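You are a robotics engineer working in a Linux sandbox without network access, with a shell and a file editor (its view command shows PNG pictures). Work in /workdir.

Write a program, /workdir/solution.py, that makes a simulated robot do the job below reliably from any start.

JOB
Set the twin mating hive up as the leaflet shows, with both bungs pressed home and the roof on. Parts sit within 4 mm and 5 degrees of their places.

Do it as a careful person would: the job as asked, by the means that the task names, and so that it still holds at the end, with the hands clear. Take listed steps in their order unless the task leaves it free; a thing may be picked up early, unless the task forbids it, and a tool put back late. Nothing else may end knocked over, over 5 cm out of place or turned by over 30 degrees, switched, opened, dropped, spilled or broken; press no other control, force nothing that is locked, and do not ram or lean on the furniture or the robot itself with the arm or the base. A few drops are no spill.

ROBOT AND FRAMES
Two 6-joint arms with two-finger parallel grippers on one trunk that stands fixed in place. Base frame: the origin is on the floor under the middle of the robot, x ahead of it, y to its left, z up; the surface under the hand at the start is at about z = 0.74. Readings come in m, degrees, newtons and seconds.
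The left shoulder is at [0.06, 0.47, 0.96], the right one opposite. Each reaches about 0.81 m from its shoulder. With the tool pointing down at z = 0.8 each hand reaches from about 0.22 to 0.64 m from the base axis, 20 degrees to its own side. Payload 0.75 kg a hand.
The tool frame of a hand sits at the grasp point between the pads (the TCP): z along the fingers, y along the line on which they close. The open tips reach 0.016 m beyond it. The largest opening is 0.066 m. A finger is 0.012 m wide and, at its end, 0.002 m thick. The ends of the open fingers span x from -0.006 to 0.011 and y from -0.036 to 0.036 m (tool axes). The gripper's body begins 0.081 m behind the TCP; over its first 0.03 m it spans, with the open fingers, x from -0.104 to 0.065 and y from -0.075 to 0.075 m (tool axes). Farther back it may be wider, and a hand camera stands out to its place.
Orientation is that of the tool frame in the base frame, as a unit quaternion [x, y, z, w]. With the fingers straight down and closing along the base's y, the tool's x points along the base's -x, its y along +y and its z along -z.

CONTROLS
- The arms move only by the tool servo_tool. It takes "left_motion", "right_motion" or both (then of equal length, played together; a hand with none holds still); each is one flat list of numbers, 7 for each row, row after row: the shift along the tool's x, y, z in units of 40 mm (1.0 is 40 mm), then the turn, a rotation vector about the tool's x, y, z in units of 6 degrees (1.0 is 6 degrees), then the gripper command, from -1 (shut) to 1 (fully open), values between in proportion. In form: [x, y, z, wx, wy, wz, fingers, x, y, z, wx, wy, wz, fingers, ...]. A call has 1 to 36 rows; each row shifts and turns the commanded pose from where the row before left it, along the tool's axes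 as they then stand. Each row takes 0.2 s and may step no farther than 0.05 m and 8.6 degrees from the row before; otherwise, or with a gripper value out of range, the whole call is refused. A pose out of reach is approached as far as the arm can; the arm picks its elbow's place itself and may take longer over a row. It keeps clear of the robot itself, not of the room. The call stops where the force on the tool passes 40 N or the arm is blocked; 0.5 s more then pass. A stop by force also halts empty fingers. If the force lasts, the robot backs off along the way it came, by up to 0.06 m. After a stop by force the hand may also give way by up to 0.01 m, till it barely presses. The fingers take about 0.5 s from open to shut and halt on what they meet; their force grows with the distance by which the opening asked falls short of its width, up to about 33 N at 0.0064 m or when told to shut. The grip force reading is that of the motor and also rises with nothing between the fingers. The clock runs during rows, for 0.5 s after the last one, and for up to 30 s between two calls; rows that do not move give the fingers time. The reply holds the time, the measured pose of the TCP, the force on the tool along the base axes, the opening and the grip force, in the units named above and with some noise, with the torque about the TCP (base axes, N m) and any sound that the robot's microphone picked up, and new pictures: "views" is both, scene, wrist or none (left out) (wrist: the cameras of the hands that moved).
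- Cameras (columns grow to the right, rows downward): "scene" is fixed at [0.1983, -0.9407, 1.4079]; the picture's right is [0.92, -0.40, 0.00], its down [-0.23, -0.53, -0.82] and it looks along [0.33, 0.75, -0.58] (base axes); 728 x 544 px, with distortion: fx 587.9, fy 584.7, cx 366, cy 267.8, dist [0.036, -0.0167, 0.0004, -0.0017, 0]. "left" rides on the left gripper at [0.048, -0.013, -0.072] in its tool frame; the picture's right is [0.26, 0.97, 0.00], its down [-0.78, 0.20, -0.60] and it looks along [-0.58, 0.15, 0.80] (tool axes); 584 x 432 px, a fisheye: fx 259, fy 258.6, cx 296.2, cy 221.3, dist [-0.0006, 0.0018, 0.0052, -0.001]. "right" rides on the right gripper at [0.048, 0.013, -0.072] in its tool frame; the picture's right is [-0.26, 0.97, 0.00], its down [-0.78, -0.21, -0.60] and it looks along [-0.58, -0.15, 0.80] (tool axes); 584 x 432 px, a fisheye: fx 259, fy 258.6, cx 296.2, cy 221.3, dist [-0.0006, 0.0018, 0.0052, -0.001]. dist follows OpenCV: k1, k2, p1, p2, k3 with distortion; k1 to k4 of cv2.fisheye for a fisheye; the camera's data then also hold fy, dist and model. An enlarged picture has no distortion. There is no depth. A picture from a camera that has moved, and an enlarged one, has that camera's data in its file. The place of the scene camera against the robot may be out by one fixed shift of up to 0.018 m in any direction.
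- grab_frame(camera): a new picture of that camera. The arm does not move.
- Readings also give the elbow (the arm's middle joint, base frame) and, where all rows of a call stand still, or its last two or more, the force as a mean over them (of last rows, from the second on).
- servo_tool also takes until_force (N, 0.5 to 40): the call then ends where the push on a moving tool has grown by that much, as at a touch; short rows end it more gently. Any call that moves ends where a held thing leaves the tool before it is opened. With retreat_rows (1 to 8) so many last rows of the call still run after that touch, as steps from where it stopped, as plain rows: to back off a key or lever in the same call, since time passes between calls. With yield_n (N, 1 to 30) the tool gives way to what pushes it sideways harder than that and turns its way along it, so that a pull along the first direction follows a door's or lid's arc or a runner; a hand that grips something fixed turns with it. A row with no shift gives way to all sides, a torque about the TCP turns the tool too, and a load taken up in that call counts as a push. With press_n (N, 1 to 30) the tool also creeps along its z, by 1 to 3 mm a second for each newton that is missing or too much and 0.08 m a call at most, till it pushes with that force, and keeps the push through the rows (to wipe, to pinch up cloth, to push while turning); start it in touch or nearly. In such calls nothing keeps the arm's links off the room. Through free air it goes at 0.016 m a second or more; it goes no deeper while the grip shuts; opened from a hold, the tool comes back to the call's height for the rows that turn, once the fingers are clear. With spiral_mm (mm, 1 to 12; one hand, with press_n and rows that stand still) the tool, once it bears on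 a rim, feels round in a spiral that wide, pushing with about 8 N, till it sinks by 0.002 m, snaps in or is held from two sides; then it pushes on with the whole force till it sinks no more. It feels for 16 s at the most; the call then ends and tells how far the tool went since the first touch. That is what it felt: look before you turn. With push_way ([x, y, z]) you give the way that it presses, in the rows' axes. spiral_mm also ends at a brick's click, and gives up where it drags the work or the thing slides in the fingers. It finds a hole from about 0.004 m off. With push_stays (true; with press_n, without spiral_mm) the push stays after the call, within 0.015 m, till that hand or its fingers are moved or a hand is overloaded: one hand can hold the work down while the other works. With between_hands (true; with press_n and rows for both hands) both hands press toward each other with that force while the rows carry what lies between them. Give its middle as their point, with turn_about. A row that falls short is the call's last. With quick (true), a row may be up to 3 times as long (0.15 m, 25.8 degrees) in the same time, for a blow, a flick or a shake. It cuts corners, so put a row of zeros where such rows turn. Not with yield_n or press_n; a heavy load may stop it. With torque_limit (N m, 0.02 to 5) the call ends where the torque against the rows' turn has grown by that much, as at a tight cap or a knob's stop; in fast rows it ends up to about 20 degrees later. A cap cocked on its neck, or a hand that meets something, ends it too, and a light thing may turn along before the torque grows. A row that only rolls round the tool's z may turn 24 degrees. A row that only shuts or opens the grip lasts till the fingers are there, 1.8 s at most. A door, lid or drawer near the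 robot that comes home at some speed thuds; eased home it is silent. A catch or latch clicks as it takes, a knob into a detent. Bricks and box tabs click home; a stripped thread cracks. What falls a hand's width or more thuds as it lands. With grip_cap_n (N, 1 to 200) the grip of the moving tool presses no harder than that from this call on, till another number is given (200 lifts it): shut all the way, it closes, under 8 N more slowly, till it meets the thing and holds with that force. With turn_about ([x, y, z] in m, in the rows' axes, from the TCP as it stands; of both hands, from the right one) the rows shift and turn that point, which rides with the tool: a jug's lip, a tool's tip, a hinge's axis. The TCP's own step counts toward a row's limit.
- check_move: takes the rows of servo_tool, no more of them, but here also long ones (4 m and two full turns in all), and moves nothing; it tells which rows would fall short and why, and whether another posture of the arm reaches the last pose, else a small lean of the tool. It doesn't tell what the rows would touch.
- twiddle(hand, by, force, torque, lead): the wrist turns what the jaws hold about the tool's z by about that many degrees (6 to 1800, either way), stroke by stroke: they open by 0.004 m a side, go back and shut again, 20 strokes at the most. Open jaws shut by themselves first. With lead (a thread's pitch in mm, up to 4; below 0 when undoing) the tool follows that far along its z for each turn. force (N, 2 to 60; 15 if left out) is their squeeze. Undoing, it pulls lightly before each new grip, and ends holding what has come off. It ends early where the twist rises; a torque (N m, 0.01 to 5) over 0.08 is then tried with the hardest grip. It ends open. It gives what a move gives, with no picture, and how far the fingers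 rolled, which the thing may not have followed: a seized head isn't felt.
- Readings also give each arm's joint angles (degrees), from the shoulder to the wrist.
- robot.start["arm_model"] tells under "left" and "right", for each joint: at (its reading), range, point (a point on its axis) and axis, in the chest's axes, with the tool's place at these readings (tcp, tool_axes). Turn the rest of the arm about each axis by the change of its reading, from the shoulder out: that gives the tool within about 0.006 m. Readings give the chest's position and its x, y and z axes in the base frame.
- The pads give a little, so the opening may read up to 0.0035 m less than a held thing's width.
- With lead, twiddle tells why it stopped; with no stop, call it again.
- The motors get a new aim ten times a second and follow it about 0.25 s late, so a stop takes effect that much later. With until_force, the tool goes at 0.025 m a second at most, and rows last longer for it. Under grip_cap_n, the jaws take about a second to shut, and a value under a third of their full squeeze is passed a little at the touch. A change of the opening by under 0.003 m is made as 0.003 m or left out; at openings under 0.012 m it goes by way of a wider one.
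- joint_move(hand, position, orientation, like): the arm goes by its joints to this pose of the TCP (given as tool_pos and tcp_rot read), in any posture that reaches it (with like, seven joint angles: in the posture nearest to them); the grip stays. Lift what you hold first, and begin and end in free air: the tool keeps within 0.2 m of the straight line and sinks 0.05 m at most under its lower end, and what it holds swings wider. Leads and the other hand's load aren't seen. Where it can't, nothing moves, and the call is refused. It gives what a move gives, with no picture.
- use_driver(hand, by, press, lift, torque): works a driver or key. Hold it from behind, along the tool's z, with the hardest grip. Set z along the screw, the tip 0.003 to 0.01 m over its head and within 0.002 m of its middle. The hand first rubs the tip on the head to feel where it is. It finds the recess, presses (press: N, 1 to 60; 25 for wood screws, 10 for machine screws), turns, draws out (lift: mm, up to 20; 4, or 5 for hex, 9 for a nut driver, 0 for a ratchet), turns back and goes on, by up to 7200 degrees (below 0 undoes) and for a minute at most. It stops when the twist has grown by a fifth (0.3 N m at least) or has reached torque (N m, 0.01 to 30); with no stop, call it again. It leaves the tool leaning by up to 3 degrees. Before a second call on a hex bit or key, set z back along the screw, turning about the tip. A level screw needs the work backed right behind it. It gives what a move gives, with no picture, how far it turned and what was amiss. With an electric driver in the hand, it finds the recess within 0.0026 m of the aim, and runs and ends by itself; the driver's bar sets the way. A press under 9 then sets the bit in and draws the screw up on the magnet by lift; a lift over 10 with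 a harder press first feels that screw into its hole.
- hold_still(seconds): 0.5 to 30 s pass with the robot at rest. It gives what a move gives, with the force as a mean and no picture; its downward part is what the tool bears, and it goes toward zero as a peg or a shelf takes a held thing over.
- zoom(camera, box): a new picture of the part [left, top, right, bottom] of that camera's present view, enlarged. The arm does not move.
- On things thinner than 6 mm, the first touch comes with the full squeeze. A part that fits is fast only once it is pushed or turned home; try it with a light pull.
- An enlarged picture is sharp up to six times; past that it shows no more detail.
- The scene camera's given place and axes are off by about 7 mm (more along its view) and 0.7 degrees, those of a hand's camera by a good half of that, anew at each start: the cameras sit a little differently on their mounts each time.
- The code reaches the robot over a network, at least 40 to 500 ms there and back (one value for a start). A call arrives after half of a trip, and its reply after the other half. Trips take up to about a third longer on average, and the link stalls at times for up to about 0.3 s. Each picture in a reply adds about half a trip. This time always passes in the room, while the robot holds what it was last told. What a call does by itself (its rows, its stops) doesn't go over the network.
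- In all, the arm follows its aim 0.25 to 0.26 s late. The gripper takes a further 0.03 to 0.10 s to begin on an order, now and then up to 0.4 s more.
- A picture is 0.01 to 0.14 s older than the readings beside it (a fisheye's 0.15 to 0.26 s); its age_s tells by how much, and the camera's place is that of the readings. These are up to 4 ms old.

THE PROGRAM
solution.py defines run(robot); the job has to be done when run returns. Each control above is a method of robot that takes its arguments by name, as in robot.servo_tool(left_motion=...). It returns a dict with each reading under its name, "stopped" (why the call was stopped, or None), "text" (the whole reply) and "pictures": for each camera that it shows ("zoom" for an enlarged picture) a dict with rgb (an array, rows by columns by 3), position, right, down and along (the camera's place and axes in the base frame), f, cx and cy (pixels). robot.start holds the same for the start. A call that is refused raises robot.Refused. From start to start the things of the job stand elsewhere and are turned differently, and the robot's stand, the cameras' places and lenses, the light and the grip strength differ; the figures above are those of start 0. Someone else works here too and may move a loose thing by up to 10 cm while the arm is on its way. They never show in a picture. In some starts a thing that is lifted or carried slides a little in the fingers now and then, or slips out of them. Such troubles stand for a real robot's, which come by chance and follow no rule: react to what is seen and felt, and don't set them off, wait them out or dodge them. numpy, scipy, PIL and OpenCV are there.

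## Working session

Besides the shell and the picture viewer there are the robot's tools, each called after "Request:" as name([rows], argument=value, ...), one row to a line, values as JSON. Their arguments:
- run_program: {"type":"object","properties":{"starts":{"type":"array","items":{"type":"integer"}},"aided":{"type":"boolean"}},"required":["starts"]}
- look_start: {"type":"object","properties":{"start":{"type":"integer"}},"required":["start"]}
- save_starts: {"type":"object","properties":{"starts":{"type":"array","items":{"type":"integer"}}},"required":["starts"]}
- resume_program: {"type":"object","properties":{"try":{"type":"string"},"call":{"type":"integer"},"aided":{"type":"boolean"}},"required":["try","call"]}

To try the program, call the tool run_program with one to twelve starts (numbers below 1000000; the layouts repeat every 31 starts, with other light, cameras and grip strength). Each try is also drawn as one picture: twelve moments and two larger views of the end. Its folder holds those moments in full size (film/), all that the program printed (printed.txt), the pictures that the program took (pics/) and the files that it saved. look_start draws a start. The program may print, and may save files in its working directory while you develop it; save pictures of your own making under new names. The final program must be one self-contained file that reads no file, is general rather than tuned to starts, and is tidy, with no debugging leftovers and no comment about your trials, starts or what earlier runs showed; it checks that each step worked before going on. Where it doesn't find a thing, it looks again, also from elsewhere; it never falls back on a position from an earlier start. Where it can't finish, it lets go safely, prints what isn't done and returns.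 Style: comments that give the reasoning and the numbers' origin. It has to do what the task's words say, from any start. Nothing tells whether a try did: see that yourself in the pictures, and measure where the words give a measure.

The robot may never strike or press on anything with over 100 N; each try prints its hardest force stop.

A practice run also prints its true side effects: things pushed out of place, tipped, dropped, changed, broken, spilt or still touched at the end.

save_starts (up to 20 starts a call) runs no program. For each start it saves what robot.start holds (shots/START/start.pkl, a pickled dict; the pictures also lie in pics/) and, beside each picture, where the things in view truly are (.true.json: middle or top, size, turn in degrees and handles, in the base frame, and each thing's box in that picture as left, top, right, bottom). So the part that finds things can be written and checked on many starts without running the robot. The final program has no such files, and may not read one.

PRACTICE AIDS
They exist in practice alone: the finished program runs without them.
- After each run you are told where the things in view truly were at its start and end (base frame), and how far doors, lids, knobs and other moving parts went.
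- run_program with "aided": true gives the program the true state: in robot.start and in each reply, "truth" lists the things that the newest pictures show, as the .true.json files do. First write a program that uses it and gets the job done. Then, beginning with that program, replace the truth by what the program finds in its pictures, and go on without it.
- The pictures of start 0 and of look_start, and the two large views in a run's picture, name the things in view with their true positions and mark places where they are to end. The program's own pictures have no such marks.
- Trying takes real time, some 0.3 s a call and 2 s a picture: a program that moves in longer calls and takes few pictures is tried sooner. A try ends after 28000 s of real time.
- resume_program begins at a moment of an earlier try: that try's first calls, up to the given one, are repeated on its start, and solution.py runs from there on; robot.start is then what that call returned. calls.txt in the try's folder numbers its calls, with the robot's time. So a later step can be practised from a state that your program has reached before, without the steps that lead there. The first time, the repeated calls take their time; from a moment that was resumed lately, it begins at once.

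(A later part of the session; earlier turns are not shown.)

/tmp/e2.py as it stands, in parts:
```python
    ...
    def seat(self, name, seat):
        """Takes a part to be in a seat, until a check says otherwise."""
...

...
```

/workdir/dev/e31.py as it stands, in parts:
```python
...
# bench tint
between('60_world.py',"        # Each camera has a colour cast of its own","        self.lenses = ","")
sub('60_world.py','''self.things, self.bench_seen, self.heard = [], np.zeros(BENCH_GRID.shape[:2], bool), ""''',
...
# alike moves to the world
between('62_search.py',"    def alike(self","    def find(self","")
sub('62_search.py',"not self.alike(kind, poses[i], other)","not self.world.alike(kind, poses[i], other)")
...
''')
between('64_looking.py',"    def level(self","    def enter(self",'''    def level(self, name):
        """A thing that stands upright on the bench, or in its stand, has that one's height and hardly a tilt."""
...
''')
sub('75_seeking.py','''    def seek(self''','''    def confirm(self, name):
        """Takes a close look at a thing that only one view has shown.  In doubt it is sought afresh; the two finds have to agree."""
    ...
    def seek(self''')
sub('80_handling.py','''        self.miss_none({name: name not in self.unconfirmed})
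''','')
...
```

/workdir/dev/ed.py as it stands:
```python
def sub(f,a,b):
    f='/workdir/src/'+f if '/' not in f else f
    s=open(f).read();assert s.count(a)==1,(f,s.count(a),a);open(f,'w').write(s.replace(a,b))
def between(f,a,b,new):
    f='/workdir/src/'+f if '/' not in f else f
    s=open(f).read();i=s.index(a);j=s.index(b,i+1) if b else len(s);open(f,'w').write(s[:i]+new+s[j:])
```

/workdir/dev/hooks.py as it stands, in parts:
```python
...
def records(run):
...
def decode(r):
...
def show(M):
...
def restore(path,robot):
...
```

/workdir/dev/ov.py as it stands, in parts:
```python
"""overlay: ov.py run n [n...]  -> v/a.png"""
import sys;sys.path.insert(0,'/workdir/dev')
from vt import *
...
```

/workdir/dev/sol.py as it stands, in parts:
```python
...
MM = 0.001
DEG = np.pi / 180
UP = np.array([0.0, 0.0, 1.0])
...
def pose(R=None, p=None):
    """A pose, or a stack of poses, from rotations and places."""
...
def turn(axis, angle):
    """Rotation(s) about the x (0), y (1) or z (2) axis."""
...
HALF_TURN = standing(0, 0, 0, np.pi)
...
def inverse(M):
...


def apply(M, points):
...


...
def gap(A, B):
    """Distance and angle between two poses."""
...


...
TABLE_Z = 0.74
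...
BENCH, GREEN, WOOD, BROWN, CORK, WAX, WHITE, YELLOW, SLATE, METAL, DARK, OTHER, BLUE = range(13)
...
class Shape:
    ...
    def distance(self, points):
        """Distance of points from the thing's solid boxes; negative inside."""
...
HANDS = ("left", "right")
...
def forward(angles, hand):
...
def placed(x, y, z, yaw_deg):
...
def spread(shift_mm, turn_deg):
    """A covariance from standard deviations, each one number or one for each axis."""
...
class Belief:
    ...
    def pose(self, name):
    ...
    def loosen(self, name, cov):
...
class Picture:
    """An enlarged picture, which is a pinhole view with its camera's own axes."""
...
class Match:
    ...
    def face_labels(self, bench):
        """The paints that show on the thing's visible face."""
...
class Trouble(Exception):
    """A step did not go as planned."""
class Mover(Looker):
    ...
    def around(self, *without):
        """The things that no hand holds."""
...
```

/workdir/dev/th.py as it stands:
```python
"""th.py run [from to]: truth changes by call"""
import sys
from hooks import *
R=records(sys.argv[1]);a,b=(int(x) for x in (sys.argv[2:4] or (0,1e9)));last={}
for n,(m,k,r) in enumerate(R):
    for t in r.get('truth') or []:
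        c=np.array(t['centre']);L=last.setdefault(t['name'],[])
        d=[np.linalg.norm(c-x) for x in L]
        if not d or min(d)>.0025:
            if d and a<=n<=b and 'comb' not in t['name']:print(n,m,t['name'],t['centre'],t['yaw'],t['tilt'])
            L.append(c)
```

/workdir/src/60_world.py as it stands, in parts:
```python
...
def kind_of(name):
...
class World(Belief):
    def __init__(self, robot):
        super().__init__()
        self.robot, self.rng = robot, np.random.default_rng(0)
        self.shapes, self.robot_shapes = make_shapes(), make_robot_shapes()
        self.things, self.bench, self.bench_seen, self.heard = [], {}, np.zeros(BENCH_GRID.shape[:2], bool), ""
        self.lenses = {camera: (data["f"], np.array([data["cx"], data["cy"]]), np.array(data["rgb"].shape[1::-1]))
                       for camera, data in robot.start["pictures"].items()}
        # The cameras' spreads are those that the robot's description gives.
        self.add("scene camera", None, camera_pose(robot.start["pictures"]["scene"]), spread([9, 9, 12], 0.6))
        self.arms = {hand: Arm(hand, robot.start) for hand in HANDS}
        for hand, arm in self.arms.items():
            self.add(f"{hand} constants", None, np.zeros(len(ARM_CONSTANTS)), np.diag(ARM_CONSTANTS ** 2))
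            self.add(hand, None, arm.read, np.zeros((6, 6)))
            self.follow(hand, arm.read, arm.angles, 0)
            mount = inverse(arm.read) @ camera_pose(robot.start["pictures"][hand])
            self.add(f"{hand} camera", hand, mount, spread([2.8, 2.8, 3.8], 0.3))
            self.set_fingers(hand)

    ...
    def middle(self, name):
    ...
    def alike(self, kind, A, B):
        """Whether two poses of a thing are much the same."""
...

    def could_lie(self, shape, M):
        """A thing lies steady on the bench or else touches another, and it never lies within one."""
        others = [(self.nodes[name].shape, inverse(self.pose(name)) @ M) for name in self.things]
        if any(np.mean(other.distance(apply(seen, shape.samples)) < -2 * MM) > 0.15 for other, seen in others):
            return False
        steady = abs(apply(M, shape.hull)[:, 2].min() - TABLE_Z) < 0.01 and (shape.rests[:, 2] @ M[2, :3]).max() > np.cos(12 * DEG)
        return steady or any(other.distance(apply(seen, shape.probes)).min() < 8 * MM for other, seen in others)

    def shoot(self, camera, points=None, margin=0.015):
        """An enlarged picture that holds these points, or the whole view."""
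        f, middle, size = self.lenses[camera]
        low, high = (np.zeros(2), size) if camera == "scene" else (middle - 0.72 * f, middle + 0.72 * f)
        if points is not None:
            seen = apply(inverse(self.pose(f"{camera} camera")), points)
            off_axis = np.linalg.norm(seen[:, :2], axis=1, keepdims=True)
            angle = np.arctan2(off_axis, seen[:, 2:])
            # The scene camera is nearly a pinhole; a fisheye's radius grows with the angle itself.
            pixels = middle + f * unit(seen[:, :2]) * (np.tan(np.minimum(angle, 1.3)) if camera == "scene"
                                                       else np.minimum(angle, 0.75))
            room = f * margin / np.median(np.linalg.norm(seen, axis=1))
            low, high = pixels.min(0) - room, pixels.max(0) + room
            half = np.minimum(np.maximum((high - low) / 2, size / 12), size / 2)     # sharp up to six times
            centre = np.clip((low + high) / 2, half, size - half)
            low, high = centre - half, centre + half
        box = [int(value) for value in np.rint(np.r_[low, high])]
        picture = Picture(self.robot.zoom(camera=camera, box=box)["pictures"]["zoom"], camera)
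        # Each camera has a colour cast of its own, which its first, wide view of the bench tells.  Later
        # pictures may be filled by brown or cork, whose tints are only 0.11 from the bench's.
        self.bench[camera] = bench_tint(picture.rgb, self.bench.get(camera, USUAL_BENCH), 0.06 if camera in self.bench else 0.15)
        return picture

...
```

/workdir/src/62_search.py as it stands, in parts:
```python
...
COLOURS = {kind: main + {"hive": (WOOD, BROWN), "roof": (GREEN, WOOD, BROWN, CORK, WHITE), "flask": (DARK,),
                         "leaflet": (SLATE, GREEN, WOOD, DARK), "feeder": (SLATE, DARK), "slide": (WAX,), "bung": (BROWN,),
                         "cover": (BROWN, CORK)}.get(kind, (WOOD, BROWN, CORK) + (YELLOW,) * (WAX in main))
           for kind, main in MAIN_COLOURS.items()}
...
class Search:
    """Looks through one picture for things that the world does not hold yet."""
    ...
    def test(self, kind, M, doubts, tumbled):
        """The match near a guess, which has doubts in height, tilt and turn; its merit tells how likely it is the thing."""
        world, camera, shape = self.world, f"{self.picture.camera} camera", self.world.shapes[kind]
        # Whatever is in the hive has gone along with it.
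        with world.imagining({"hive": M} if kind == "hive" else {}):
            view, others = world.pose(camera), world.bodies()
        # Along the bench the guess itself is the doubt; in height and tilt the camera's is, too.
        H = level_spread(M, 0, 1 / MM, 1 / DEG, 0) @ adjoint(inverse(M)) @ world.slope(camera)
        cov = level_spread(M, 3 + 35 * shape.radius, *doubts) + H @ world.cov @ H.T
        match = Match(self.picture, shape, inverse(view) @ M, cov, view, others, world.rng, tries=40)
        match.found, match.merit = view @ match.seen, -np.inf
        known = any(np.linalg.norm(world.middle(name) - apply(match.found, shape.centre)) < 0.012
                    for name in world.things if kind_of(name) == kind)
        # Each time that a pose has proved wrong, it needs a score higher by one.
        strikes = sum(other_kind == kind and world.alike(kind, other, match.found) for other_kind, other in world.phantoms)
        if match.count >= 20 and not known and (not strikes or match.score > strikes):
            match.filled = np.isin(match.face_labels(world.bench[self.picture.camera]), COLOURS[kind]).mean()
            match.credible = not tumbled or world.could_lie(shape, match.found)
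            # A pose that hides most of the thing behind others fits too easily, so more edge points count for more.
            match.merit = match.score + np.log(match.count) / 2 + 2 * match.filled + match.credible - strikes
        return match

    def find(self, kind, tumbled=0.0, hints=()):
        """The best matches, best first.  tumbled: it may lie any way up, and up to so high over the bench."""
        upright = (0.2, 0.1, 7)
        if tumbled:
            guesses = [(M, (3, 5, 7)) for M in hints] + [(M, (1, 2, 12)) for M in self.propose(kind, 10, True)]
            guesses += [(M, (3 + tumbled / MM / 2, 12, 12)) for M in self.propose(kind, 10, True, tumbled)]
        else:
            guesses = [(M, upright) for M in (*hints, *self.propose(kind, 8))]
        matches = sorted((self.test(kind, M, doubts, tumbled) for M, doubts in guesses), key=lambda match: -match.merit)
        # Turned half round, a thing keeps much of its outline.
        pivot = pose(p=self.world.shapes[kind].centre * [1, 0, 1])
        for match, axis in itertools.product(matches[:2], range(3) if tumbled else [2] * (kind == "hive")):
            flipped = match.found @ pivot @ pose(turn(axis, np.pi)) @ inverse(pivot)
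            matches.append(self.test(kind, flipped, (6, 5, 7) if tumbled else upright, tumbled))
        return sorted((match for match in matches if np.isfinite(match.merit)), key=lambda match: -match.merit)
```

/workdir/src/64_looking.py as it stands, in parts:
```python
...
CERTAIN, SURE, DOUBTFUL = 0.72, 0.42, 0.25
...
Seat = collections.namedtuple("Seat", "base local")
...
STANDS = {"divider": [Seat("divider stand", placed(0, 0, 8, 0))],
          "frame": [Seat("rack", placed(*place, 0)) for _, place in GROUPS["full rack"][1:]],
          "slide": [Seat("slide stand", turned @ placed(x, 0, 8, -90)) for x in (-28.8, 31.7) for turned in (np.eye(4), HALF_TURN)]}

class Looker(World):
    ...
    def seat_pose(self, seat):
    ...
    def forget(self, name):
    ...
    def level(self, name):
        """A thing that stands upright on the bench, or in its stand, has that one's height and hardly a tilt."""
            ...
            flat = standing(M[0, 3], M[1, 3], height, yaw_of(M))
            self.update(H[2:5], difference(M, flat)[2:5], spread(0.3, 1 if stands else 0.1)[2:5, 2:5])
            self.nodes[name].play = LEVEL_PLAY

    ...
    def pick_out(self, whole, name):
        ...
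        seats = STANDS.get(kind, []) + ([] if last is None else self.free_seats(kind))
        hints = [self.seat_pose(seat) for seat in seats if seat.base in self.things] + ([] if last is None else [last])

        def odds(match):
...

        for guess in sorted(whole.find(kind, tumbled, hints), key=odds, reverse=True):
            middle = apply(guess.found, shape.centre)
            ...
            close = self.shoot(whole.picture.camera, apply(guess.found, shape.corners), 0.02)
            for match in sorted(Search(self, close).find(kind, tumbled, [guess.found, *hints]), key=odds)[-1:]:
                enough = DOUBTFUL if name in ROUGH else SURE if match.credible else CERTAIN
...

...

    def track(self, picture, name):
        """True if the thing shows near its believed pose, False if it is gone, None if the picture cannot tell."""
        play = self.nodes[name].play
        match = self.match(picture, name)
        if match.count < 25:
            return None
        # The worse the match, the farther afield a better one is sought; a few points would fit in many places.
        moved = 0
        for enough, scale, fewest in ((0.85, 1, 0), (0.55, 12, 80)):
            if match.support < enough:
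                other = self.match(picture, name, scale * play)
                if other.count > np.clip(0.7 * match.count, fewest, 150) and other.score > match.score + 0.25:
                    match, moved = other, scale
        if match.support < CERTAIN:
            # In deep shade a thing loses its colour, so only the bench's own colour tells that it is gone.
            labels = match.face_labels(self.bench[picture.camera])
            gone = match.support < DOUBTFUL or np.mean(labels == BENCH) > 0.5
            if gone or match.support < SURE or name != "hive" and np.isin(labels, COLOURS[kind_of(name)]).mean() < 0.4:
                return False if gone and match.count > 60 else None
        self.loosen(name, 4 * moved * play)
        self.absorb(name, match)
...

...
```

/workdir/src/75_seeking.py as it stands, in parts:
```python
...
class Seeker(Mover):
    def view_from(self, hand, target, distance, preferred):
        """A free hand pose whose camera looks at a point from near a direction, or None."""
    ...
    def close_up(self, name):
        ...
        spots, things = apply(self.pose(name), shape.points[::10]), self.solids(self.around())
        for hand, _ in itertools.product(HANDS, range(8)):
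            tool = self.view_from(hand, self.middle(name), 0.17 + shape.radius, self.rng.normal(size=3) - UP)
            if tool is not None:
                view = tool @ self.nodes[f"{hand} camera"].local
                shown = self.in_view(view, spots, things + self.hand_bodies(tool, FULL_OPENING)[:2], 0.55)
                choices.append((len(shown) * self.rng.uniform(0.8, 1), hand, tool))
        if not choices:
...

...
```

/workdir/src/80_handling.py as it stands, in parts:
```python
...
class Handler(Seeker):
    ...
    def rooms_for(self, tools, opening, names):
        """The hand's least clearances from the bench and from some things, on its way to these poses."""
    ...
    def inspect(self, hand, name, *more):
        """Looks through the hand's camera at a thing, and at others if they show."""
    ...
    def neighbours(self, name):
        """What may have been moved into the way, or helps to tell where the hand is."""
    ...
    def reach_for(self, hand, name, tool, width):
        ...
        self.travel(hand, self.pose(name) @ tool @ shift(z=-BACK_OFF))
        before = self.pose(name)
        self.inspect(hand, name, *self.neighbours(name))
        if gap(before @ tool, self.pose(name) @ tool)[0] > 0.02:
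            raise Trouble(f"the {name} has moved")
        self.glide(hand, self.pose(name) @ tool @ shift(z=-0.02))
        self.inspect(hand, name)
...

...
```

View /workdir/v/a.png

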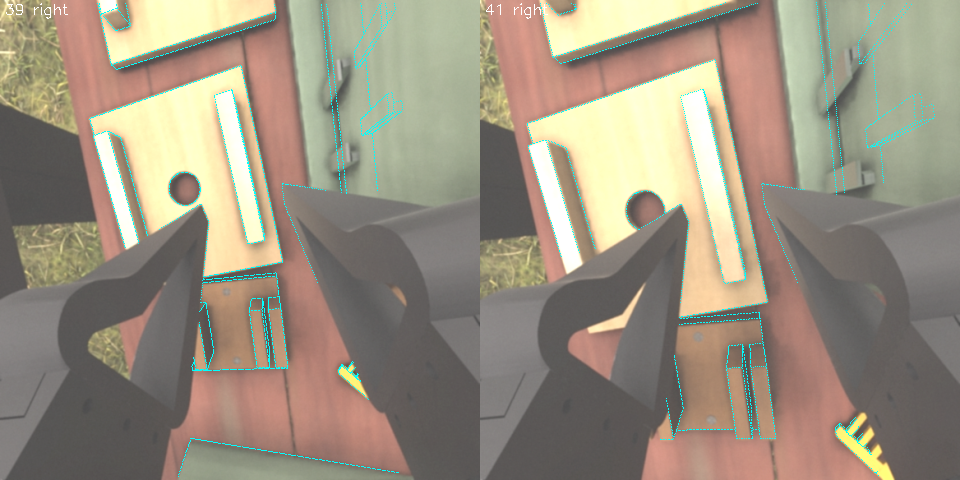

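```bash
cd /workdir && dev/seg 031_start39 36 62 'hive|TROU|REACH'; echo; cat runs/031_start*/log.txt | grep -E "track .* None" | awk '{k=$4; if($3=="scene")c="S";else c="H"; n[c" "k]++} END{for(k in n)print k,n[k]}' | sort; cat runs/031_start*/log.txt | grep -E "track .* True" | awk '{k=$4; if($3=="scene")c="S";else c="H"; n[c" "k]++} END{for(k in n)printf "%s %d; ", k,n[k]}'
```

```text
REACH #36 right cover 2 pinch(-46 0 18) w12 tilt30 err(-3 2 -0) yaw-0 tilt0/0
   track #39 right hive None s0.15/-1.60 n393 s0.21/-1.34 n312 s0.41/-0.65 n364
TROUBLE #44 the right hand does not get round the cover 2
   track #49 scene hive True s0.18/-1.59 n440 s0.78/1.24 n417 d (11.2 -15.5 -0.0) (-0.0 0.0 0.3)
REACH #49 right cover 2 pinch(46 20 18) w12 tilt38 err(-3 2 -0) yaw-0 tilt0/0
   track #52 right hive True s0.82/1.40 n133 s0.76/1.18 n164 d (0.1 -1.3 -1.3) (-0.0 -0.3 0.2)

H divider 8
H hive 1
H roof 1
H slide 13
S bung 1
S hive 3
S slide 2
H bung 167; H roof 79; H hive 483; H divider 92; H feeder 143; H rack 71; H cover 295; S cover 265; S frame 292; H slide 202; S slide 156; S bung 207; S divider 43; S hive 423; S roof 147; S rack 6; S feeder 111; H frame 310; 
```

```bash
cd /workdir/dev && cat > e32.py <<'E'
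from ed import *
between('64_looking.py',"    def track(self","        self.loosen(name, 4 * moved",'''    def track(self, picture, name):
        """True if the thing shows near its believed pose, False if it is gone, None if the picture cannot tell."""
        play = self.nodes[name].play
        match = expected = self.match(picture, name)
        if match.count < 25:
            return None
        # The worse the match, the farther afield a better one is sought; a few points would fit in many places.
        moved = 0
        for enough, scale, fewest in ((0.85, 1, 0), (0.55, 12, 80)):
            if match.support < enough:
                other = self.match(picture, name, scale * play)
                if other.count > np.clip(0.7 * match.count, fewest, 150) and other.score > match.score + 0.25:
                    match, moved = other, scale
        if match.support < CERTAIN:
            # In deep shade a thing loses its colour, so only the bench's own colour tells that it is gone.
            labels = match.face_labels(self.bench[picture.camera])
            bare = np.mean(labels == BENCH) > 0.5
            if bare or match.support < SURE or name != "hive" and np.isin(labels, COLOURS[kind_of(name)]).mean() < 0.4:
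                return False if (bare or expected.support < DOUBTFUL) and expected.count > 60 else None
''')
sub('80_handling.py','''        before = self.pose(name)
        self.inspect(hand, name, *self.neighbours(name))
        if gap(before @ tool, self.pose(name) @ tool)[0] > 0.02:
            raise Trouble(f"the {name} has moved")
''','''        before = self.pose(name) @ tool
        room = self.rooms_for(before, self.arms[hand].opening, self.around(name)).min()
        self.inspect(hand, name, *self.neighbours(name))
        if gap(before, self.pose(name) @ tool)[0] > 0.02:
            raise Trouble(f"the {name} has moved")
        if self.rooms_for(self.pose(name) @ tool, self.arms[hand].opening, self.around(name)).min() < min(room, 0) - 4 * MM:
            raise Trouble(f"something has come too near the {name}")
''')
sub('75_seeking.py','''        for hand, _ in itertools.product(HANDS, range(8)):
            tool = self.view_from(hand, self.middle(name), 0.17 + shape.radius, self.rng.normal(size=3) - UP)
''','''        for hand, distance in itertools.product(HANDS, shape.radius + np.linspace(0.17, 0.29, 10)):
            tool = self.view_from(hand, self.middle(name), distance, self.rng.normal(size=3) - UP)
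''')
sub('75_seeking.py',"choices.append((len(shown) * self.rng.uniform(0.8, 1), hand, tool))","choices.append((len(shown) * self.rng.uniform(0.8, 1) / np.sqrt(distance), hand, tool))")
# places
sub('64_looking.py','''          "slide": [Seat("slide stand", turned @ placed(x, 0, 8, -90)) for x in (-28.8, 31.7) for turned in (np.eye(4), HALF_TURN)]}''',
'''          "slide": [Seat("slide stand", turned @ placed(x, 0, 8, -90) @ pose(turn(0, 3 * DEG)))       # its tab's weight tilts it
                    for x in (-28.8, 31.7) for turned in (np.eye(4), HALF_TURN)]}''')
sub('64_looking.py',"spread(0.3, 1 if stands else 0.1)","spread(0.3, 2 if stands else 0.1)")
sub('64_looking.py','''        hints = [self.seat_pose(seat) for seat in seats if seat.base in self.things] + ([] if last is None else [last])
''','''        places, hints = [self.seat_pose(seat) for seat in seats if seat.base in self.things], [] if last is None else [last]
''')
sub('64_looking.py',"whole.find(kind, tumbled, hints)","whole.find(kind, tumbled, hints, places)")
sub('64_looking.py',"find(kind, tumbled, [guess.found, *hints])","find(kind, tumbled, [guess.found, *hints], places)")
sub('62_search.py','''    def find(self, kind, tumbled=0.0, hints=()):
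        """The best matches, best first.  tumbled: it may lie any way up, and up to so high over the bench."""
''','''    def find(self, kind, tumbled, hints, places):
        """The best matches, best first.

        tumbled: it may lie any way up, and up to so high over the bench.  hints are rough guesses;
        places are exact ones, made for the thing, and so are likelier than any other pose.
        """
''')
sub('62_search.py','''        matches = sorted((self.test(kind, M, doubts, tumbled) for M, doubts in guesses), key=lambda match: -match.merit)
''','''        matches = sorted((self.test(kind, M, doubts, tumbled) for M, doubts in guesses), key=lambda match: -match.merit)
''')
sub('62_search.py','''        return sorted((match for match in matches if''','''        for M in places:
            matches.append(self.test(kind, M, (0.5, 1, 1.5), tumbled))
            matches[-1].merit += self.world.alike(kind, M, matches[-1].found)
        return sorted((match for match in matches if''')
between('60_world.py',"    def could_lie(self","    def shoot(self",'''    def lying_odds(self, shape, M):
        """A thing mostly lies steady on the bench, and else touches another; any other pose gets 0."""
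        others = [(self.nodes[name].shape, inverse(self.pose(name)) @ M) for name in self.things]
        if any(np.mean(other.distance(apply(seen, shape.samples)) < -2 * MM) > 0.15 for other, seen in others):
            return 0
        if abs(apply(M, shape.hull)[:, 2].min() - TABLE_Z) < 0.01 and (shape.rests[:, 2] @ M[2, :3]).max() > np.cos(12 * DEG):
            return 1.4
        return int(any(other.distance(apply(seen, shape.probes)).min() < 8 * MM for other, seen in others))

''')
sub('62_search.py',"match.credible = not tumbled or world.could_lie(shape, match.found)","match.credible = world.lying_odds(shape, match.found) if tumbled else 1")
E
python e32.py && cd .. && python build.py && cd dev && cat > d12.py <<'E'
import sys;sys.path.insert(0,'/workdir/dev')
from ov import *
import glob,sol
for run,ns,name in(('031_start45',(16,17),'slide 2'),('031_start42',(405,406,421,422),'slide 2')):
    R=records(run);cps=sorted(int(f.split('/')[-1][:-4]) for f in glob.glob(f'/workdir/runs/{run}/cp/*'))
    for n in ns:
        w=restore(f'/workdir/runs/{run}/cp/{min(cps,key=lambda c:abs(c-n))}.pkl',None)
        for h in HANDS:w.arms[h].angles=w.arms[h].resting;w.nodes[h].local=forward(w.arms[h].resting,h)
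        if name in w.things:w.forget(name)
        w.phantoms=[]
        pic=Picture(decode(R[n][2])['pictures']['zoom'],'scene')
        r=Search(w,pic).find('slide',.02,[],[w.seat_pose(s) for s in STANDS['slide']])
        print(run,n,*['\n   [s%.2f m%.2f n%d %s]'%(m.support,m.merit,m.count,show(m.found)) for m in r[:3]])
E
OMP_NUM_THREADS=1 python d12.py
```

```text
031_start45 16 
   [s0.34 m3.93 n182 (299.8 -112.8 747.9)(88.5 0.8 2.3)] 
   [s0.30 m3.60 n254 (353.4 -137.4 794.7)(-130.9 0.2 -180.0)] 
   [s0.18 m3.45 n279 (307.3 -115.4 748.0)(-90.5 0.3 3.5)]
031_start45 17 
   [s0.76 m7.86 n300 (363.1 -108.9 748.1)(-90.0 0.6 3.3)] 
   [s0.77 m6.72 n226 (382.9 -87.1 729.6)(-87.4 6.1 11.6)] 
   [s0.54 m6.24 n289 (359.6 -109.5 748.0)(89.8 0.4 -2.6)]
031_start42 405 
   [s0.68 m6.74 n56 (305.5 -308.6 748.1)(-90.4 -0.1 2.5)] 
   [s0.81 m5.89 n57 (308.4 -290.2 751.8)(-91.7 20.2 5.4)] 
   [s0.66 m5.75 n59 (322.2 -248.0 758.2)(-0.4 63.0 87.5)]
031_start42 406 
   [s0.78 m7.93 n324 (306.0 -307.8 748.1)(-90.4 0.2 3.1)] 
   [s0.47 m6.17 n355 (302.2 -321.8 771.5)(147.2 -63.5 105.5)] 
   [s0.53 m6.14 n200 (308.4 -311.3 758.1)(153.7 -63.3 100.0)]
031_start42 421 
   [s0.68 m6.77 n56 (304.3 -309.0 748.2)(-90.6 -0.1 2.3)] 
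   [s0.77 m6.64 n74 (320.5 -277.4 762.2)(-73.7 31.9 28.9)] 
   [s0.79 m6.22 n57 (308.1 -296.6 738.7)(-90.9 3.6 1.8)]
031_start42 422 
   [s0.76 m7.88 n322 (305.1 -308.1 748.2)(-90.4 0.2 3.1)] 
   [s0.61 m6.19 n333 (312.0 -316.5 769.1)(124.2 -71.9 140.3)] 
   [s0.54 m6.17 n212 (307.9 -309.5 758.1)(150.1 -63.1 103.6)]
```

Request:
run_program(starts=[33,38,40,43,44,46], aided=true)

```text
start 33: the program ran to its end; ended at 1537 s after 680 calls; force stops 0; side effects: none; picture: runs/032_start33/film.png
truly, at the start (base frame, m): twin mating hive middle [0.574, -0.093, 0.797], turned -95.0 degrees; divider middle [0.405, 0.252, 0.8], turned 0.0 degrees; mini frame middle [0.58, 0.257, 0.799], turned 0.0 degrees; mini frame middle [0.58, 0.209, 0.799], turned 0.0 degrees; mini frame middle [0.58, 0.161, 0.799], turned 0.0 degrees; mini frame middle [0.58, 0.113, 0.799], turned 0.0 degrees; mini feeder middle [0.576, 0.356, 0.78], turned 37.0 degrees; queen guard slide middle [0.521, -0.337, 0.744], turned 55.0 degrees; inner cover middle [0.38, 0.01, 0.752], turned -19.0 degrees; mini feeder middle [0.393, 0.156, 0.78], turned 13.0 degrees; queen guard slide middle [0.657, -0.372, 0.744], turned -180.0 degrees; inner cover middle [0.399, -0.174, 0.752], turned 1.0 degrees; mating hive roof middle [0.565, -0.525, 0.775], turned -171.0 degrees; cork bung middle [0.368, -0.393, 0.749], turned 82.0 degrees; cork bung middle [0.599, -0.284, 0.749], turned 83.0 degrees; comb section middle [0.369, 0.922, 0.794], turned -89.0 degrees
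truly, at the end (base frame, m): twin mating hive middle [0.389, 0.029, 0.797], turned -90.0 degrees; divider middle [0.399, 0.029, 0.802], turned 0.0 degrees; mini frame middle [0.4, 0.006, 0.804], turned 1.0 degrees; mini frame middle [0.399, -0.03, 0.804], turned 0.0 degrees; mini feeder middle [0.398, 0.126, 0.809], turned 0.0 degrees; queen guard slide middle [0.315, -0.031, 0.777], turned -90.0 degrees; queen guard slide middle [0.314, 0.089, 0.777], turned -90.0 degrees; mating hive roof middle [0.399, 0.029, 0.875], turned -90.0 degrees; comb section middle [0.369, 0.922, 0.794], turned -89.0 degrees; comb section middle [0.451, 0.922, 0.794], turned -90.0 degrees; comb section middle [0.533, 0.922, 0.794], turned -88.0 degrees

start 38: the program ran to its end; ended at 2039 s after 790 calls; force stops 0; side effects: none; picture: runs/032_start38/film.png
truly, at the start (base frame, m): twin mating hive middle [0.56, -0.05, 0.797], turned -90.0 degrees; divider middle [0.405, 0.302, 0.8], turned 0.0 degrees; mini frame middle [0.58, 0.307, 0.799], turned 0.0 degrees; mini frame middle [0.58, 0.259, 0.799], turned 0.0 degrees; mini frame middle [0.58, 0.211, 0.799], turned 0.0 degrees; mini frame middle [0.58, 0.163, 0.799], turned 0.0 degrees; mini feeder middle [0.523, 0.407, 0.78], turned -12.0 degrees; queen guard slide middle [0.298, -0.18, 0.752], turned 147.0 degrees; inner cover middle [0.383, 0.074, 0.752], turned 16.0 degrees; mini feeder middle [0.347, 0.41, 0.78], turned -14.0 degrees; queen guard slide middle [0.706, -0.206, 0.744], turned 22.0 degrees; inner cover middle [0.388, -0.108, 0.752], turned -9.0 degrees; mating hive roof middle [0.46, -0.442, 0.775], turned -144.0 degrees; cork bung middle [0.606, -0.242, 0.749], turned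 -60.0 degrees; cork bung middle [0.684, -0.367, 0.749], turned -35.0 degrees
truly, at the end (base frame, m): twin mating hive middle [0.435, 0.015, 0.797], turned 7.0 degrees; divider middle [0.433, 0.025, 0.802], turned -83.0 degrees; mini frame middle [0.458, 0.028, 0.804], turned -83.0 degrees; mini frame middle [0.375, 0.018, 0.804], turned -83.0 degrees; mini frame middle [0.492, 0.033, 0.804], turned -83.0 degrees; mini frame middle [0.409, 0.023, 0.804], turned -83.0 degrees; mini feeder middle [0.339, 0.014, 0.809], turned 97.0 degrees; queen guard slide middle [0.384, -0.066, 0.777], turned 7.0 degrees; inner cover middle [0.496, 0.033, 0.862], turned 7.0 degrees; mini feeder middle [0.529, 0.036, 0.809], turned 97.0 degrees; queen guard slide middle [0.502, -0.052, 0.777], turned 7.0 degrees; inner cover middle [0.371, 0.018, 0.862], turned 7.0 degrees; mating hive roof middle [0.434, 0.026, 0.875], turned 7.0 degrees; comb section middle [0.369, 0.972, 0.794], turned -89.0 degrees; comb section middle [0.451, 0.972, 0.794], turned -90.0 degrees

start 40: the program ran to its end; ended at 1339 s after 630 calls; force stops 0; side effects: none; picture: runs/032_start40/film.png
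truly, at the start (base frame, m): twin mating hive middle [0.611, 0.045, 0.797], turned 85.0 degrees; divider middle [0.405, 0.402, 0.8], turned 0.0 degrees; mini frame middle [0.58, 0.407, 0.799], turned 0.0 degrees; mini frame middle [0.58, 0.359, 0.799], turned 0.0 degrees; mini frame middle [0.58, 0.311, 0.799], turned 0.0 degrees; mini frame middle [0.58, 0.263, 0.799], turned 0.0 degrees; mini feeder middle [0.425, 0.247, 0.78], turned -8.0 degrees; queen guard slide middle [0.32, -0.183, 0.752], turned -139.0 degrees; inner cover middle [0.399, 0.134, 0.752], turned -2.0 degrees; mini feeder middle [0.372, 0.33, 0.78], turned 3.0 degrees; queen guard slide middle [0.489, -0.155, 0.744], turned 81.0 degrees; inner cover middle [0.382, -0.032, 0.752], turned 0.0 degrees; mating hive roof middle [0.524, -0.372, 0.775], turned -105.0 degrees; cork bung middle [0.356, -0.261, 0.749], turned 91.0 degrees; cork bung middle [0.692, -0.171, 0.749], turned -25.0 degrees
truly, at the end (base frame, m): twin mating hive middle [0.454, 0.045, 0.797], turned 7.0 degrees; divider middle [0.453, 0.054, 0.802], turned 97.0 degrees; mini frame middle [0.429, 0.052, 0.804], turned 97.0 degrees; mini frame middle [0.477, 0.059, 0.804], turned -83.0 degrees; mini frame middle [0.512, 0.062, 0.804], turned -83.0 degrees; mini frame middle [0.395, 0.046, 0.804], turned -83.0 degrees; mini feeder middle [0.358, 0.042, 0.809], turned -83.0 degrees; queen guard slide middle [0.523, -0.022, 0.777], turned 7.0 degrees; inner cover middle [0.392, 0.047, 0.862], turned -173.0 degrees; mini feeder middle [0.548, 0.066, 0.809], turned 97.0 degrees; queen guard slide middle [0.404, -0.037, 0.777], turned 7.0 degrees; inner cover middle [0.514, 0.061, 0.862], turned 7.0 degrees; mating hive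 roof middle [0.453, 0.053, 0.875], turned -173.0 degrees; cork bung middle [0.392, 0.047, 0.865], turned -150.0 degrees

start 43: the program ran to its end; ended at 2742 s after 1263 calls; force stops 0; side effects: none; picture: runs/032_start43/film.png
truly, at the start (base frame, m): twin mating hive middle [0.507, -0.05, 0.797], turned -91.0 degrees; divider middle [0.355, 0.302, 0.8], turned 0.0 degrees; mini frame middle [0.53, 0.307, 0.799], turned 0.0 degrees; mini frame middle [0.53, 0.259, 0.799], turned 0.0 degrees; mini frame middle [0.53, 0.211, 0.799], turned 0.0 degrees; mini frame middle [0.53, 0.163, 0.799], turned 0.0 degrees; mini feeder middle [0.337, 0.175, 0.78], turned -173.0 degrees; queen guard slide middle [0.289, -0.255, 0.775], turned -90.0 degrees; inner cover middle [0.307, 0.05, 0.752], turned 6.0 degrees; mini feeder middle [0.321, 0.36, 0.78], turned -163.0 degrees; queen guard slide middle [0.42, -0.243, 0.744], turned 58.0 degrees; inner cover middle [0.328, -0.127, 0.752], turned 4.0 degrees; mating hive roof middle [0.43, -0.473, 0.775], turned 121.0 degrees; cork bung middle [0.536, -0.249, 0.749], turned -146.0 degrees; cork bung middle [0.61, -0.25, 0.749], turned -47.0 degrees
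truly, at the end (base frame, m): twin mating hive middle [0.42, 0.053, 0.802], turned 7.0 degrees; divider middle [0.418, 0.062, 0.807], turned 97.0 degrees; mini frame middle [0.477, 0.07, 0.809], turned -83.0 degrees; mini frame middle [0.36, 0.055, 0.808], turned -83.0 degrees; mini frame middle [0.395, 0.059, 0.809], turned 97.0 degrees; mini frame middle [0.443, 0.065, 0.809], turned -83.0 degrees; mini feeder middle [0.514, 0.074, 0.814], turned -83.0 degrees; queen guard slide middle [0.369, -0.027, 0.778], turned 7.0 degrees; inner cover middle [0.484, 0.064, 0.87], turned -178.0 degrees; mini feeder middle [0.324, 0.051, 0.813], turned -83.0 degrees; queen guard slide middle [0.488, -0.012, 0.779], turned 7.0 degrees; inner cover middle [0.356, 0.053, 0.867], turned -174.0 degrees; mating hive roof middle [0.698, 0.411, 0.775], turned -25.0 degrees; cork bung middle [0.356, 0.053, 0.869], turned 21.0 degrees; cork bung middle [0.484, 0.063, 0.872], turned -76.0 degrees; comb section middle [0.319, 0.972, 0.794], turned -89.0 degrees
truly, parts that move: brown honey box left front ear turns from 90 (shut) to 0 (open) degrees: -0 at the start, -0 to -0 on the way, -0 at the end
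Not done: the roof is not where it was.  Still to be set: roof.

start 44: the program ran to its end; ended at 1870 s after 814 calls; force stops 1, the hardest at 43 N; side effects: none; picture: runs/032_start44/film.png
truly, at the start (base frame, m): twin mating hive middle [0.516, 0.002, 0.797], turned -89.0 degrees; divider middle [0.355, 0.352, 0.8], turned 0.0 degrees; mini frame middle [0.53, 0.357, 0.799], turned 0.0 degrees; mini frame middle [0.53, 0.309, 0.799], turned 0.0 degrees; mini frame middle [0.53, 0.261, 0.799], turned 0.0 degrees; mini frame middle [0.53, 0.213, 0.799], turned 0.0 degrees; mini feeder middle [0.335, 0.255, 0.78], turned -117.0 degrees; queen guard slide middle [0.271, -0.253, 0.752], turned -151.0 degrees; inner cover middle [0.339, 0.099, 0.752], turned 4.0 degrees; mini feeder middle [0.574, 0.434, 0.78], turned 30.0 degrees; queen guard slide middle [0.435, -0.2, 0.744], turned 82.0 degrees; inner cover middle [0.341, -0.083, 0.752], turned -12.0 degrees; mating hive roof middle [0.529, -0.409, 0.775], turned 40.0 degrees; cork bung middle [0.647, -0.21, 0.749], turned -137.0 degrees; cork bung middle [0.582, -0.197, 0.749], turned -154.0 degrees
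truly, at the end (base frame, m): twin mating hive middle [0.518, 0.001, 0.797], turned -90.0 degrees; divider middle [0.529, 0.001, 0.802], turned -180.0 degrees; mini frame middle [0.53, -0.058, 0.804], turned -179.0 degrees; mini frame middle [0.529, -0.023, 0.804], turned -179.0 degrees; mini frame middle [0.527, 0.026, 0.804], turned 1.0 degrees; mini frame middle [0.527, 0.06, 0.804], turned 1.0 degrees; mini feeder middle [0.528, 0.097, 0.809], turned -180.0 degrees; queen guard slide middle [0.444, -0.059, 0.777], turned -90.0 degrees; inner cover middle [0.527, 0.063, 0.862], turned 90.0 degrees; mini feeder middle [0.529, -0.095, 0.809], turned 1.0 degrees; queen guard slide middle [0.443, 0.06, 0.777], turned -90.0 degrees; inner cover middle [0.529, -0.061, 0.862], turned 90.0 degrees; mating hive roof middle [0.53, 0.003, 0.875], turned 90.0 degrees

start 46: the program ran to its end; ended at 1453 s after 683 calls; force stops 0; side effects: none; picture: runs/032_start46/film.png
truly, at the start (base frame, m): twin mating hive middle [0.63, -0.05, 0.797], turned 97.0 degrees; divider middle [0.405, 0.302, 0.8], turned 0.0 degrees; mini frame middle [0.58, 0.307, 0.799], turned 0.0 degrees; mini frame middle [0.58, 0.259, 0.799], turned 0.0 degrees; mini frame middle [0.58, 0.211, 0.799], turned 0.0 degrees; mini frame middle [0.58, 0.163, 0.799], turned 0.0 degrees; mini feeder middle [0.608, 0.452, 0.78], turned -103.0 degrees; queen guard slide middle [0.313, -0.271, 0.744], turned -168.0 degrees; inner cover middle [0.402, 0.041, 0.752], turned -29.0 degrees; mini feeder middle [0.544, 0.448, 0.78], turned -89.0 degrees; queen guard slide middle [0.429, -0.24, 0.757], turned 50.0 degrees; inner cover middle [0.398, -0.128, 0.752], turned 91.0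 degrees; mating hive roof middle [0.593, -0.44, 0.775], turned 161.0 degrees; cork bung middle [0.526, -0.245, 0.749], turned -100.0 degrees; cork bung middle [0.599, -0.274, 0.749], turned -28.0 degrees
truly, at the end (base frame, m): twin mating hive middle [0.44, 0.019, 0.797], turned -172.0 degrees; divider middle [0.441, 0.009, 0.802], turned 98.0 degrees; mini frame middle [0.418, 0.005, 0.804], turned -82.0 degrees; mini frame middle [0.465, 0.011, 0.804], turned -82.0 degrees; mini frame middle [0.383, 0.002, 0.804], turned -82.0 degrees; mini frame middle [0.5, 0.017, 0.804], turned -82.0 degrees; mini feeder middle [0.346, -0.004, 0.809], turned 97.0 degrees; inner cover middle [0.503, 0.017, 0.862], turned -172.0 degrees; mini feeder middle [0.537, 0.022, 0.809], turned -82.0 degrees; queen guard slide middle [0.489, 0.101, 0.777], turned -172.0 degrees; inner cover middle [0.38, 0.001, 0.862], turned 8.0 degrees; mating hive roof middle [0.441, 0.009, 0.875], turned -172.0 degrees; cork bung middle [0.38, 0.001, 0.865], turned -42.0 degrees; comb section middle [0.369, 0.972, 0.794], turned -89.0 degrees; comb section middle [0.451, 0.972, 0.794], turned -90.0 degrees
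```

```bash
cd /workdir; for s in 33 38 40 43 44 46; do dev/hl 032_start$s; echo; done; python dev/th.py 032_start43 0 330 | grep -i hive | head -30
```

```text
032_start33 ?slide1 ?slide2 ?bung2 #44L:feeder1 putdown #66R:cover2 putdown #88L:cover1 putdown [#97 there is no room to put cover 1 down] putdown [#100 L arm finds no free way] putdown #115R:hive haul #159L:divider set ~ OK. #192L:feeder2 set ~ OK. #226L:feeder1 set OK. #252L:frame2 set OK. #283L:frame4 set ~ OK. #312L:frame3 set OK. #339L:frame1 set ~ OK. #370R:slide1 pass #383L:slide1 set ~ OK. drawout touch ~ ?slide2 #444R:slide2 pass #455L:slide2 set ~ OK. #494R:cover2 set OK. #521L:cover1 set OK. #550R:bung2 set OK. touch <snap> OK. #598R:bung1 set OK. touch <snap> OK. #650R:roof set OK. END real 2155 cpu 198 MEM 363.78

032_start38 ?slide1 ?slide2 ?bung2 #50R:cover1 putdown #71L:cover2 putdown #90L:hive haul #123R:hive haul #149L:divider [#157 L arm row 8 (L): held thing L tool; commanded] seek ?divider #172L:divider set ~ OK. #205L:feeder2 set OK. #231L:feeder1 set OK. #258L:frame3 set OK. #285L:frame2 set OK. #313L:frame4 set OK. #340L:frame1 set OK. #370R:slide2 [#378 R hand missed slide 2] seek ?slide2 #396R:slide2 putdown #416R:slide2 set OK. drawout touch ~ ?slide1 drawout touch ~ ?slide1 #489R:slide1 pass #500L:slide1 pass #517R:slide1 set ~ OK. #554L:cover2 set [#565 L arm row 11 (L): held thing L tool; commande] seek ?cover2 #583L:cover2 set OK. #617R:cover1 set [#628 R arm row 6 (R): held thing L tool; commanded] seek ?cover1 #642R:cover1 set ~ OK. #667R:bung1 set OK. touch <snap> OK. #713R:bung2 set ~ OK. touch <snap> OK. #758R:roof set ~ OK. END real 2799 cpu 247 MEM 360.832

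032_start40 ?slide1 ?slide2 #45L:cover2 putdown #66R:cover1 putdown #86L:hive haul #118L:divider set OK. #150L:feeder2 set ~ OK. #179L:feeder1 set ~ OK. #206L:frame4 set ~ OK. #234L:frame3 set OK. #265L:frame1 set OK. #291L:frame2 set OK. #317R:slide2 pass #330L:slide2 pass #349R:slide2 set ~ ~ OK. #382R:slide1 pass #394L:slide1 pass #410R:slide1 set ~ ~ OK. #448L:cover2 set OK. #473R:cover1 set OK. #499R:bung2 set ~ OK. touch <snap> OK. #550R:bung1 set OK. touch <snap> OK. #601R:roof set OK. END real 1959 cpu 151 MEM 358.636

032_start43 ?feeder1 ?feeder2 ?slide1 ?bung1 #50R:cover1 putdown #71L:cover2 putdown #94R:hive haul #134L:divider set OK. #170L:feeder2 set ~ OK. #200L:feeder1 set ~ OK. #238L:frame3 [#243 L arm row 4 (L): arm was blocked (hand on som] #248L:frame2 set OK. #279L:frame1 set ~ ~ OK. #318L:frame3 set ~ OK. #353L:frame4 set ~ OK. #383R:slide2 set OK. #431R:slide1 pass #444L:slide1 pass #459R:slide1 set [#503 slide 1 is not where it was] seek ?slide1 [#524 slide 1 does not sit R] #529R:slide1 [#534 slide 1 is not where it was] seek ?slide1 [#555 slide 1 does not sit R] #560R:slide1 set ~ ~ [#593 slide 1 does not sit R] #598R:slide1 set ~ ~ ~ [#638 slide 1 does not sit R] #643R:slide1 set OK. #677L:cover2 set ~ ~ OK. #708R:cover1 set ~ ~ ~ ~ ~ OK. #743R:bung2 set OK. touch <snap> OK. #797R:bung1 set OK. touch <snap> OK. [#854 cover 1 does not sit R] #861L:cover1 pass #872R:cover1 set ~ ~ ~ ~ ~ ~ ~ ~ [#940 cover 1 does not go in] set ~ ~ ~ ~ ~ ~ ~ ~ [#988 cover 1 does not go in] pass #993L:cover1 set ~ ~ ~ ~ ~ ~ ~ ~ ~ [#1051 cover 1 does not go in] set ~ ~ ~ ~ ~ ~ ~ ~ ~ ~ ~ ~ ~ [#1100 cover 1 does not go in] pass #1105R:cover1 set [#1119 R arm finds no free way] pass #1124L:cover1 set ~ OK. #1165R:roof set ~ ~ ~ ~ ~ ~ ~ [#1224 roof does not go in] pass [#1228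 R arm row 7 (R): arm was blocked; commanded ] set [#1233 roof is not where it was] pass #1238L:roof putdown END real 4484 cpu 269 MEM 359.236

032_start44 ?feeder1 ?slide1 ?slide2 #48L:divider set OK. #83L:feeder2 set OK. #108L:feeder1 putdown #128L:feeder1 pass #139R:feeder1 set ~ OK. #171L:frame4 set OK. #198L:frame3 set OK. #224L:frame1 pass #239R:frame1 set ~ OK. #273L:frame2 pass #286R:frame2 set OK. #318R:slide1 pass #331L:slide1 set OK. #369R:slide2 [#380 R arm row 4 (R): force on tool passed its lim] #385R:slide2 pass #397L:slide2 set OK. #433L:cover2 set OK. #463R:cover1 set OK. #488R:bung2 [#492 roof is not where it was] seek ?roof #504R:bung1 set OK. touch <snap> OK. #564R:bung2 set ~ OK. touch <snap> [#611 bung 2 does not sit R] #616L:bung2 set [#630 cover 2 is not where it was] putdown seek ?cover2 ?cover2 #661L:cover2 set OK. #687L:bung2 [#690 bung 2 is not where it was] seek ?bung2 OK. #711R:roof set ~ OK. [#743 slide 1 is not where it was] seek ?slide1 #758L:slide1 putdown #779L:slide1 set OK. END real 2678 cpu 219 MEM 598.368

032_start46 ?slide1 ?slide2 ?bung2 #46L:cover2 putdown #67R:cover1 putdown #89L:hive haul #122L:divider set OK. #156L:feeder1 set [#168 L arm finds no free way] set OK. #192L:feeder2 set OK. #218L:frame3 set OK. #249L:frame4 set ~ OK. #279L:frame2 set OK. #308L:frame1 set ~ OK. #338R:slide2 pass #352L:slide2 set [#365 L arm row 26 (L): held thing L tool; commande] seek ?slide2 #387R:slide1 pass #399L:slide1 set OK. #434L:slide2 pass #445R:slide2 pass #461L:slide2 set ~ OK. #499L:cover2 set OK. #526R:cover1 set OK. #552R:bung1 set ~ OK. touch <snap> OK. #599R:bung2 set OK. touch <snap> OK. #652R:roof set OK. END real 2184 cpu 186 MEM 362.848

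103 servo_tool twin mating hive [0.507, -0.055, 0.797] -87.0 0
105 servo_tool twin mating hive [0.512, -0.06, 0.797] -77.0 0
106 servo_tool twin mating hive [0.497, -0.059, 0.797] -69.0 0
108 servo_tool twin mating hive [0.479, -0.056, 0.797] -61.0 0
109 servo_tool twin mating hive [0.475, -0.055, 0.798] -52.0 0
114 servo_tool twin mating hive [0.471, -0.048, 0.797] -38.0 0
116 servo_tool twin mating hive [0.451, -0.029, 0.797] -31.0 0
117 servo_tool twin mating hive [0.449, -0.025, 0.797] -29.0 0
119 servo_tool twin mating hive [0.433, -0.009, 0.797] -23.0 0
121 servo_tool twin mating hive [0.426, -0.001, 0.797] -18.0 0
122 servo_tool twin mating hive [0.417, 0.01, 0.797] -12.0 0
124 servo_tool twin mating hive [0.396, 0.03, 0.797] -1.0 0
234 servo_tool twin mating hive [0.396, 0.036, 0.797] 1.0 0
235 servo_tool twin mating hive [0.391, 0.055, 0.798] 0.0 0
240 servo_tool twin mating hive [0.385, 0.061, 0.803] -5.0 2
241 servo_tool twin mating hive [0.393, 0.07, 0.806] -6.0 4
245 servo_tool twin mating hive [0.395, 0.068, 0.803] -5.0 2
246 servo_tool twin mating hive [0.397, 0.066, 0.802] -5.0 3
```

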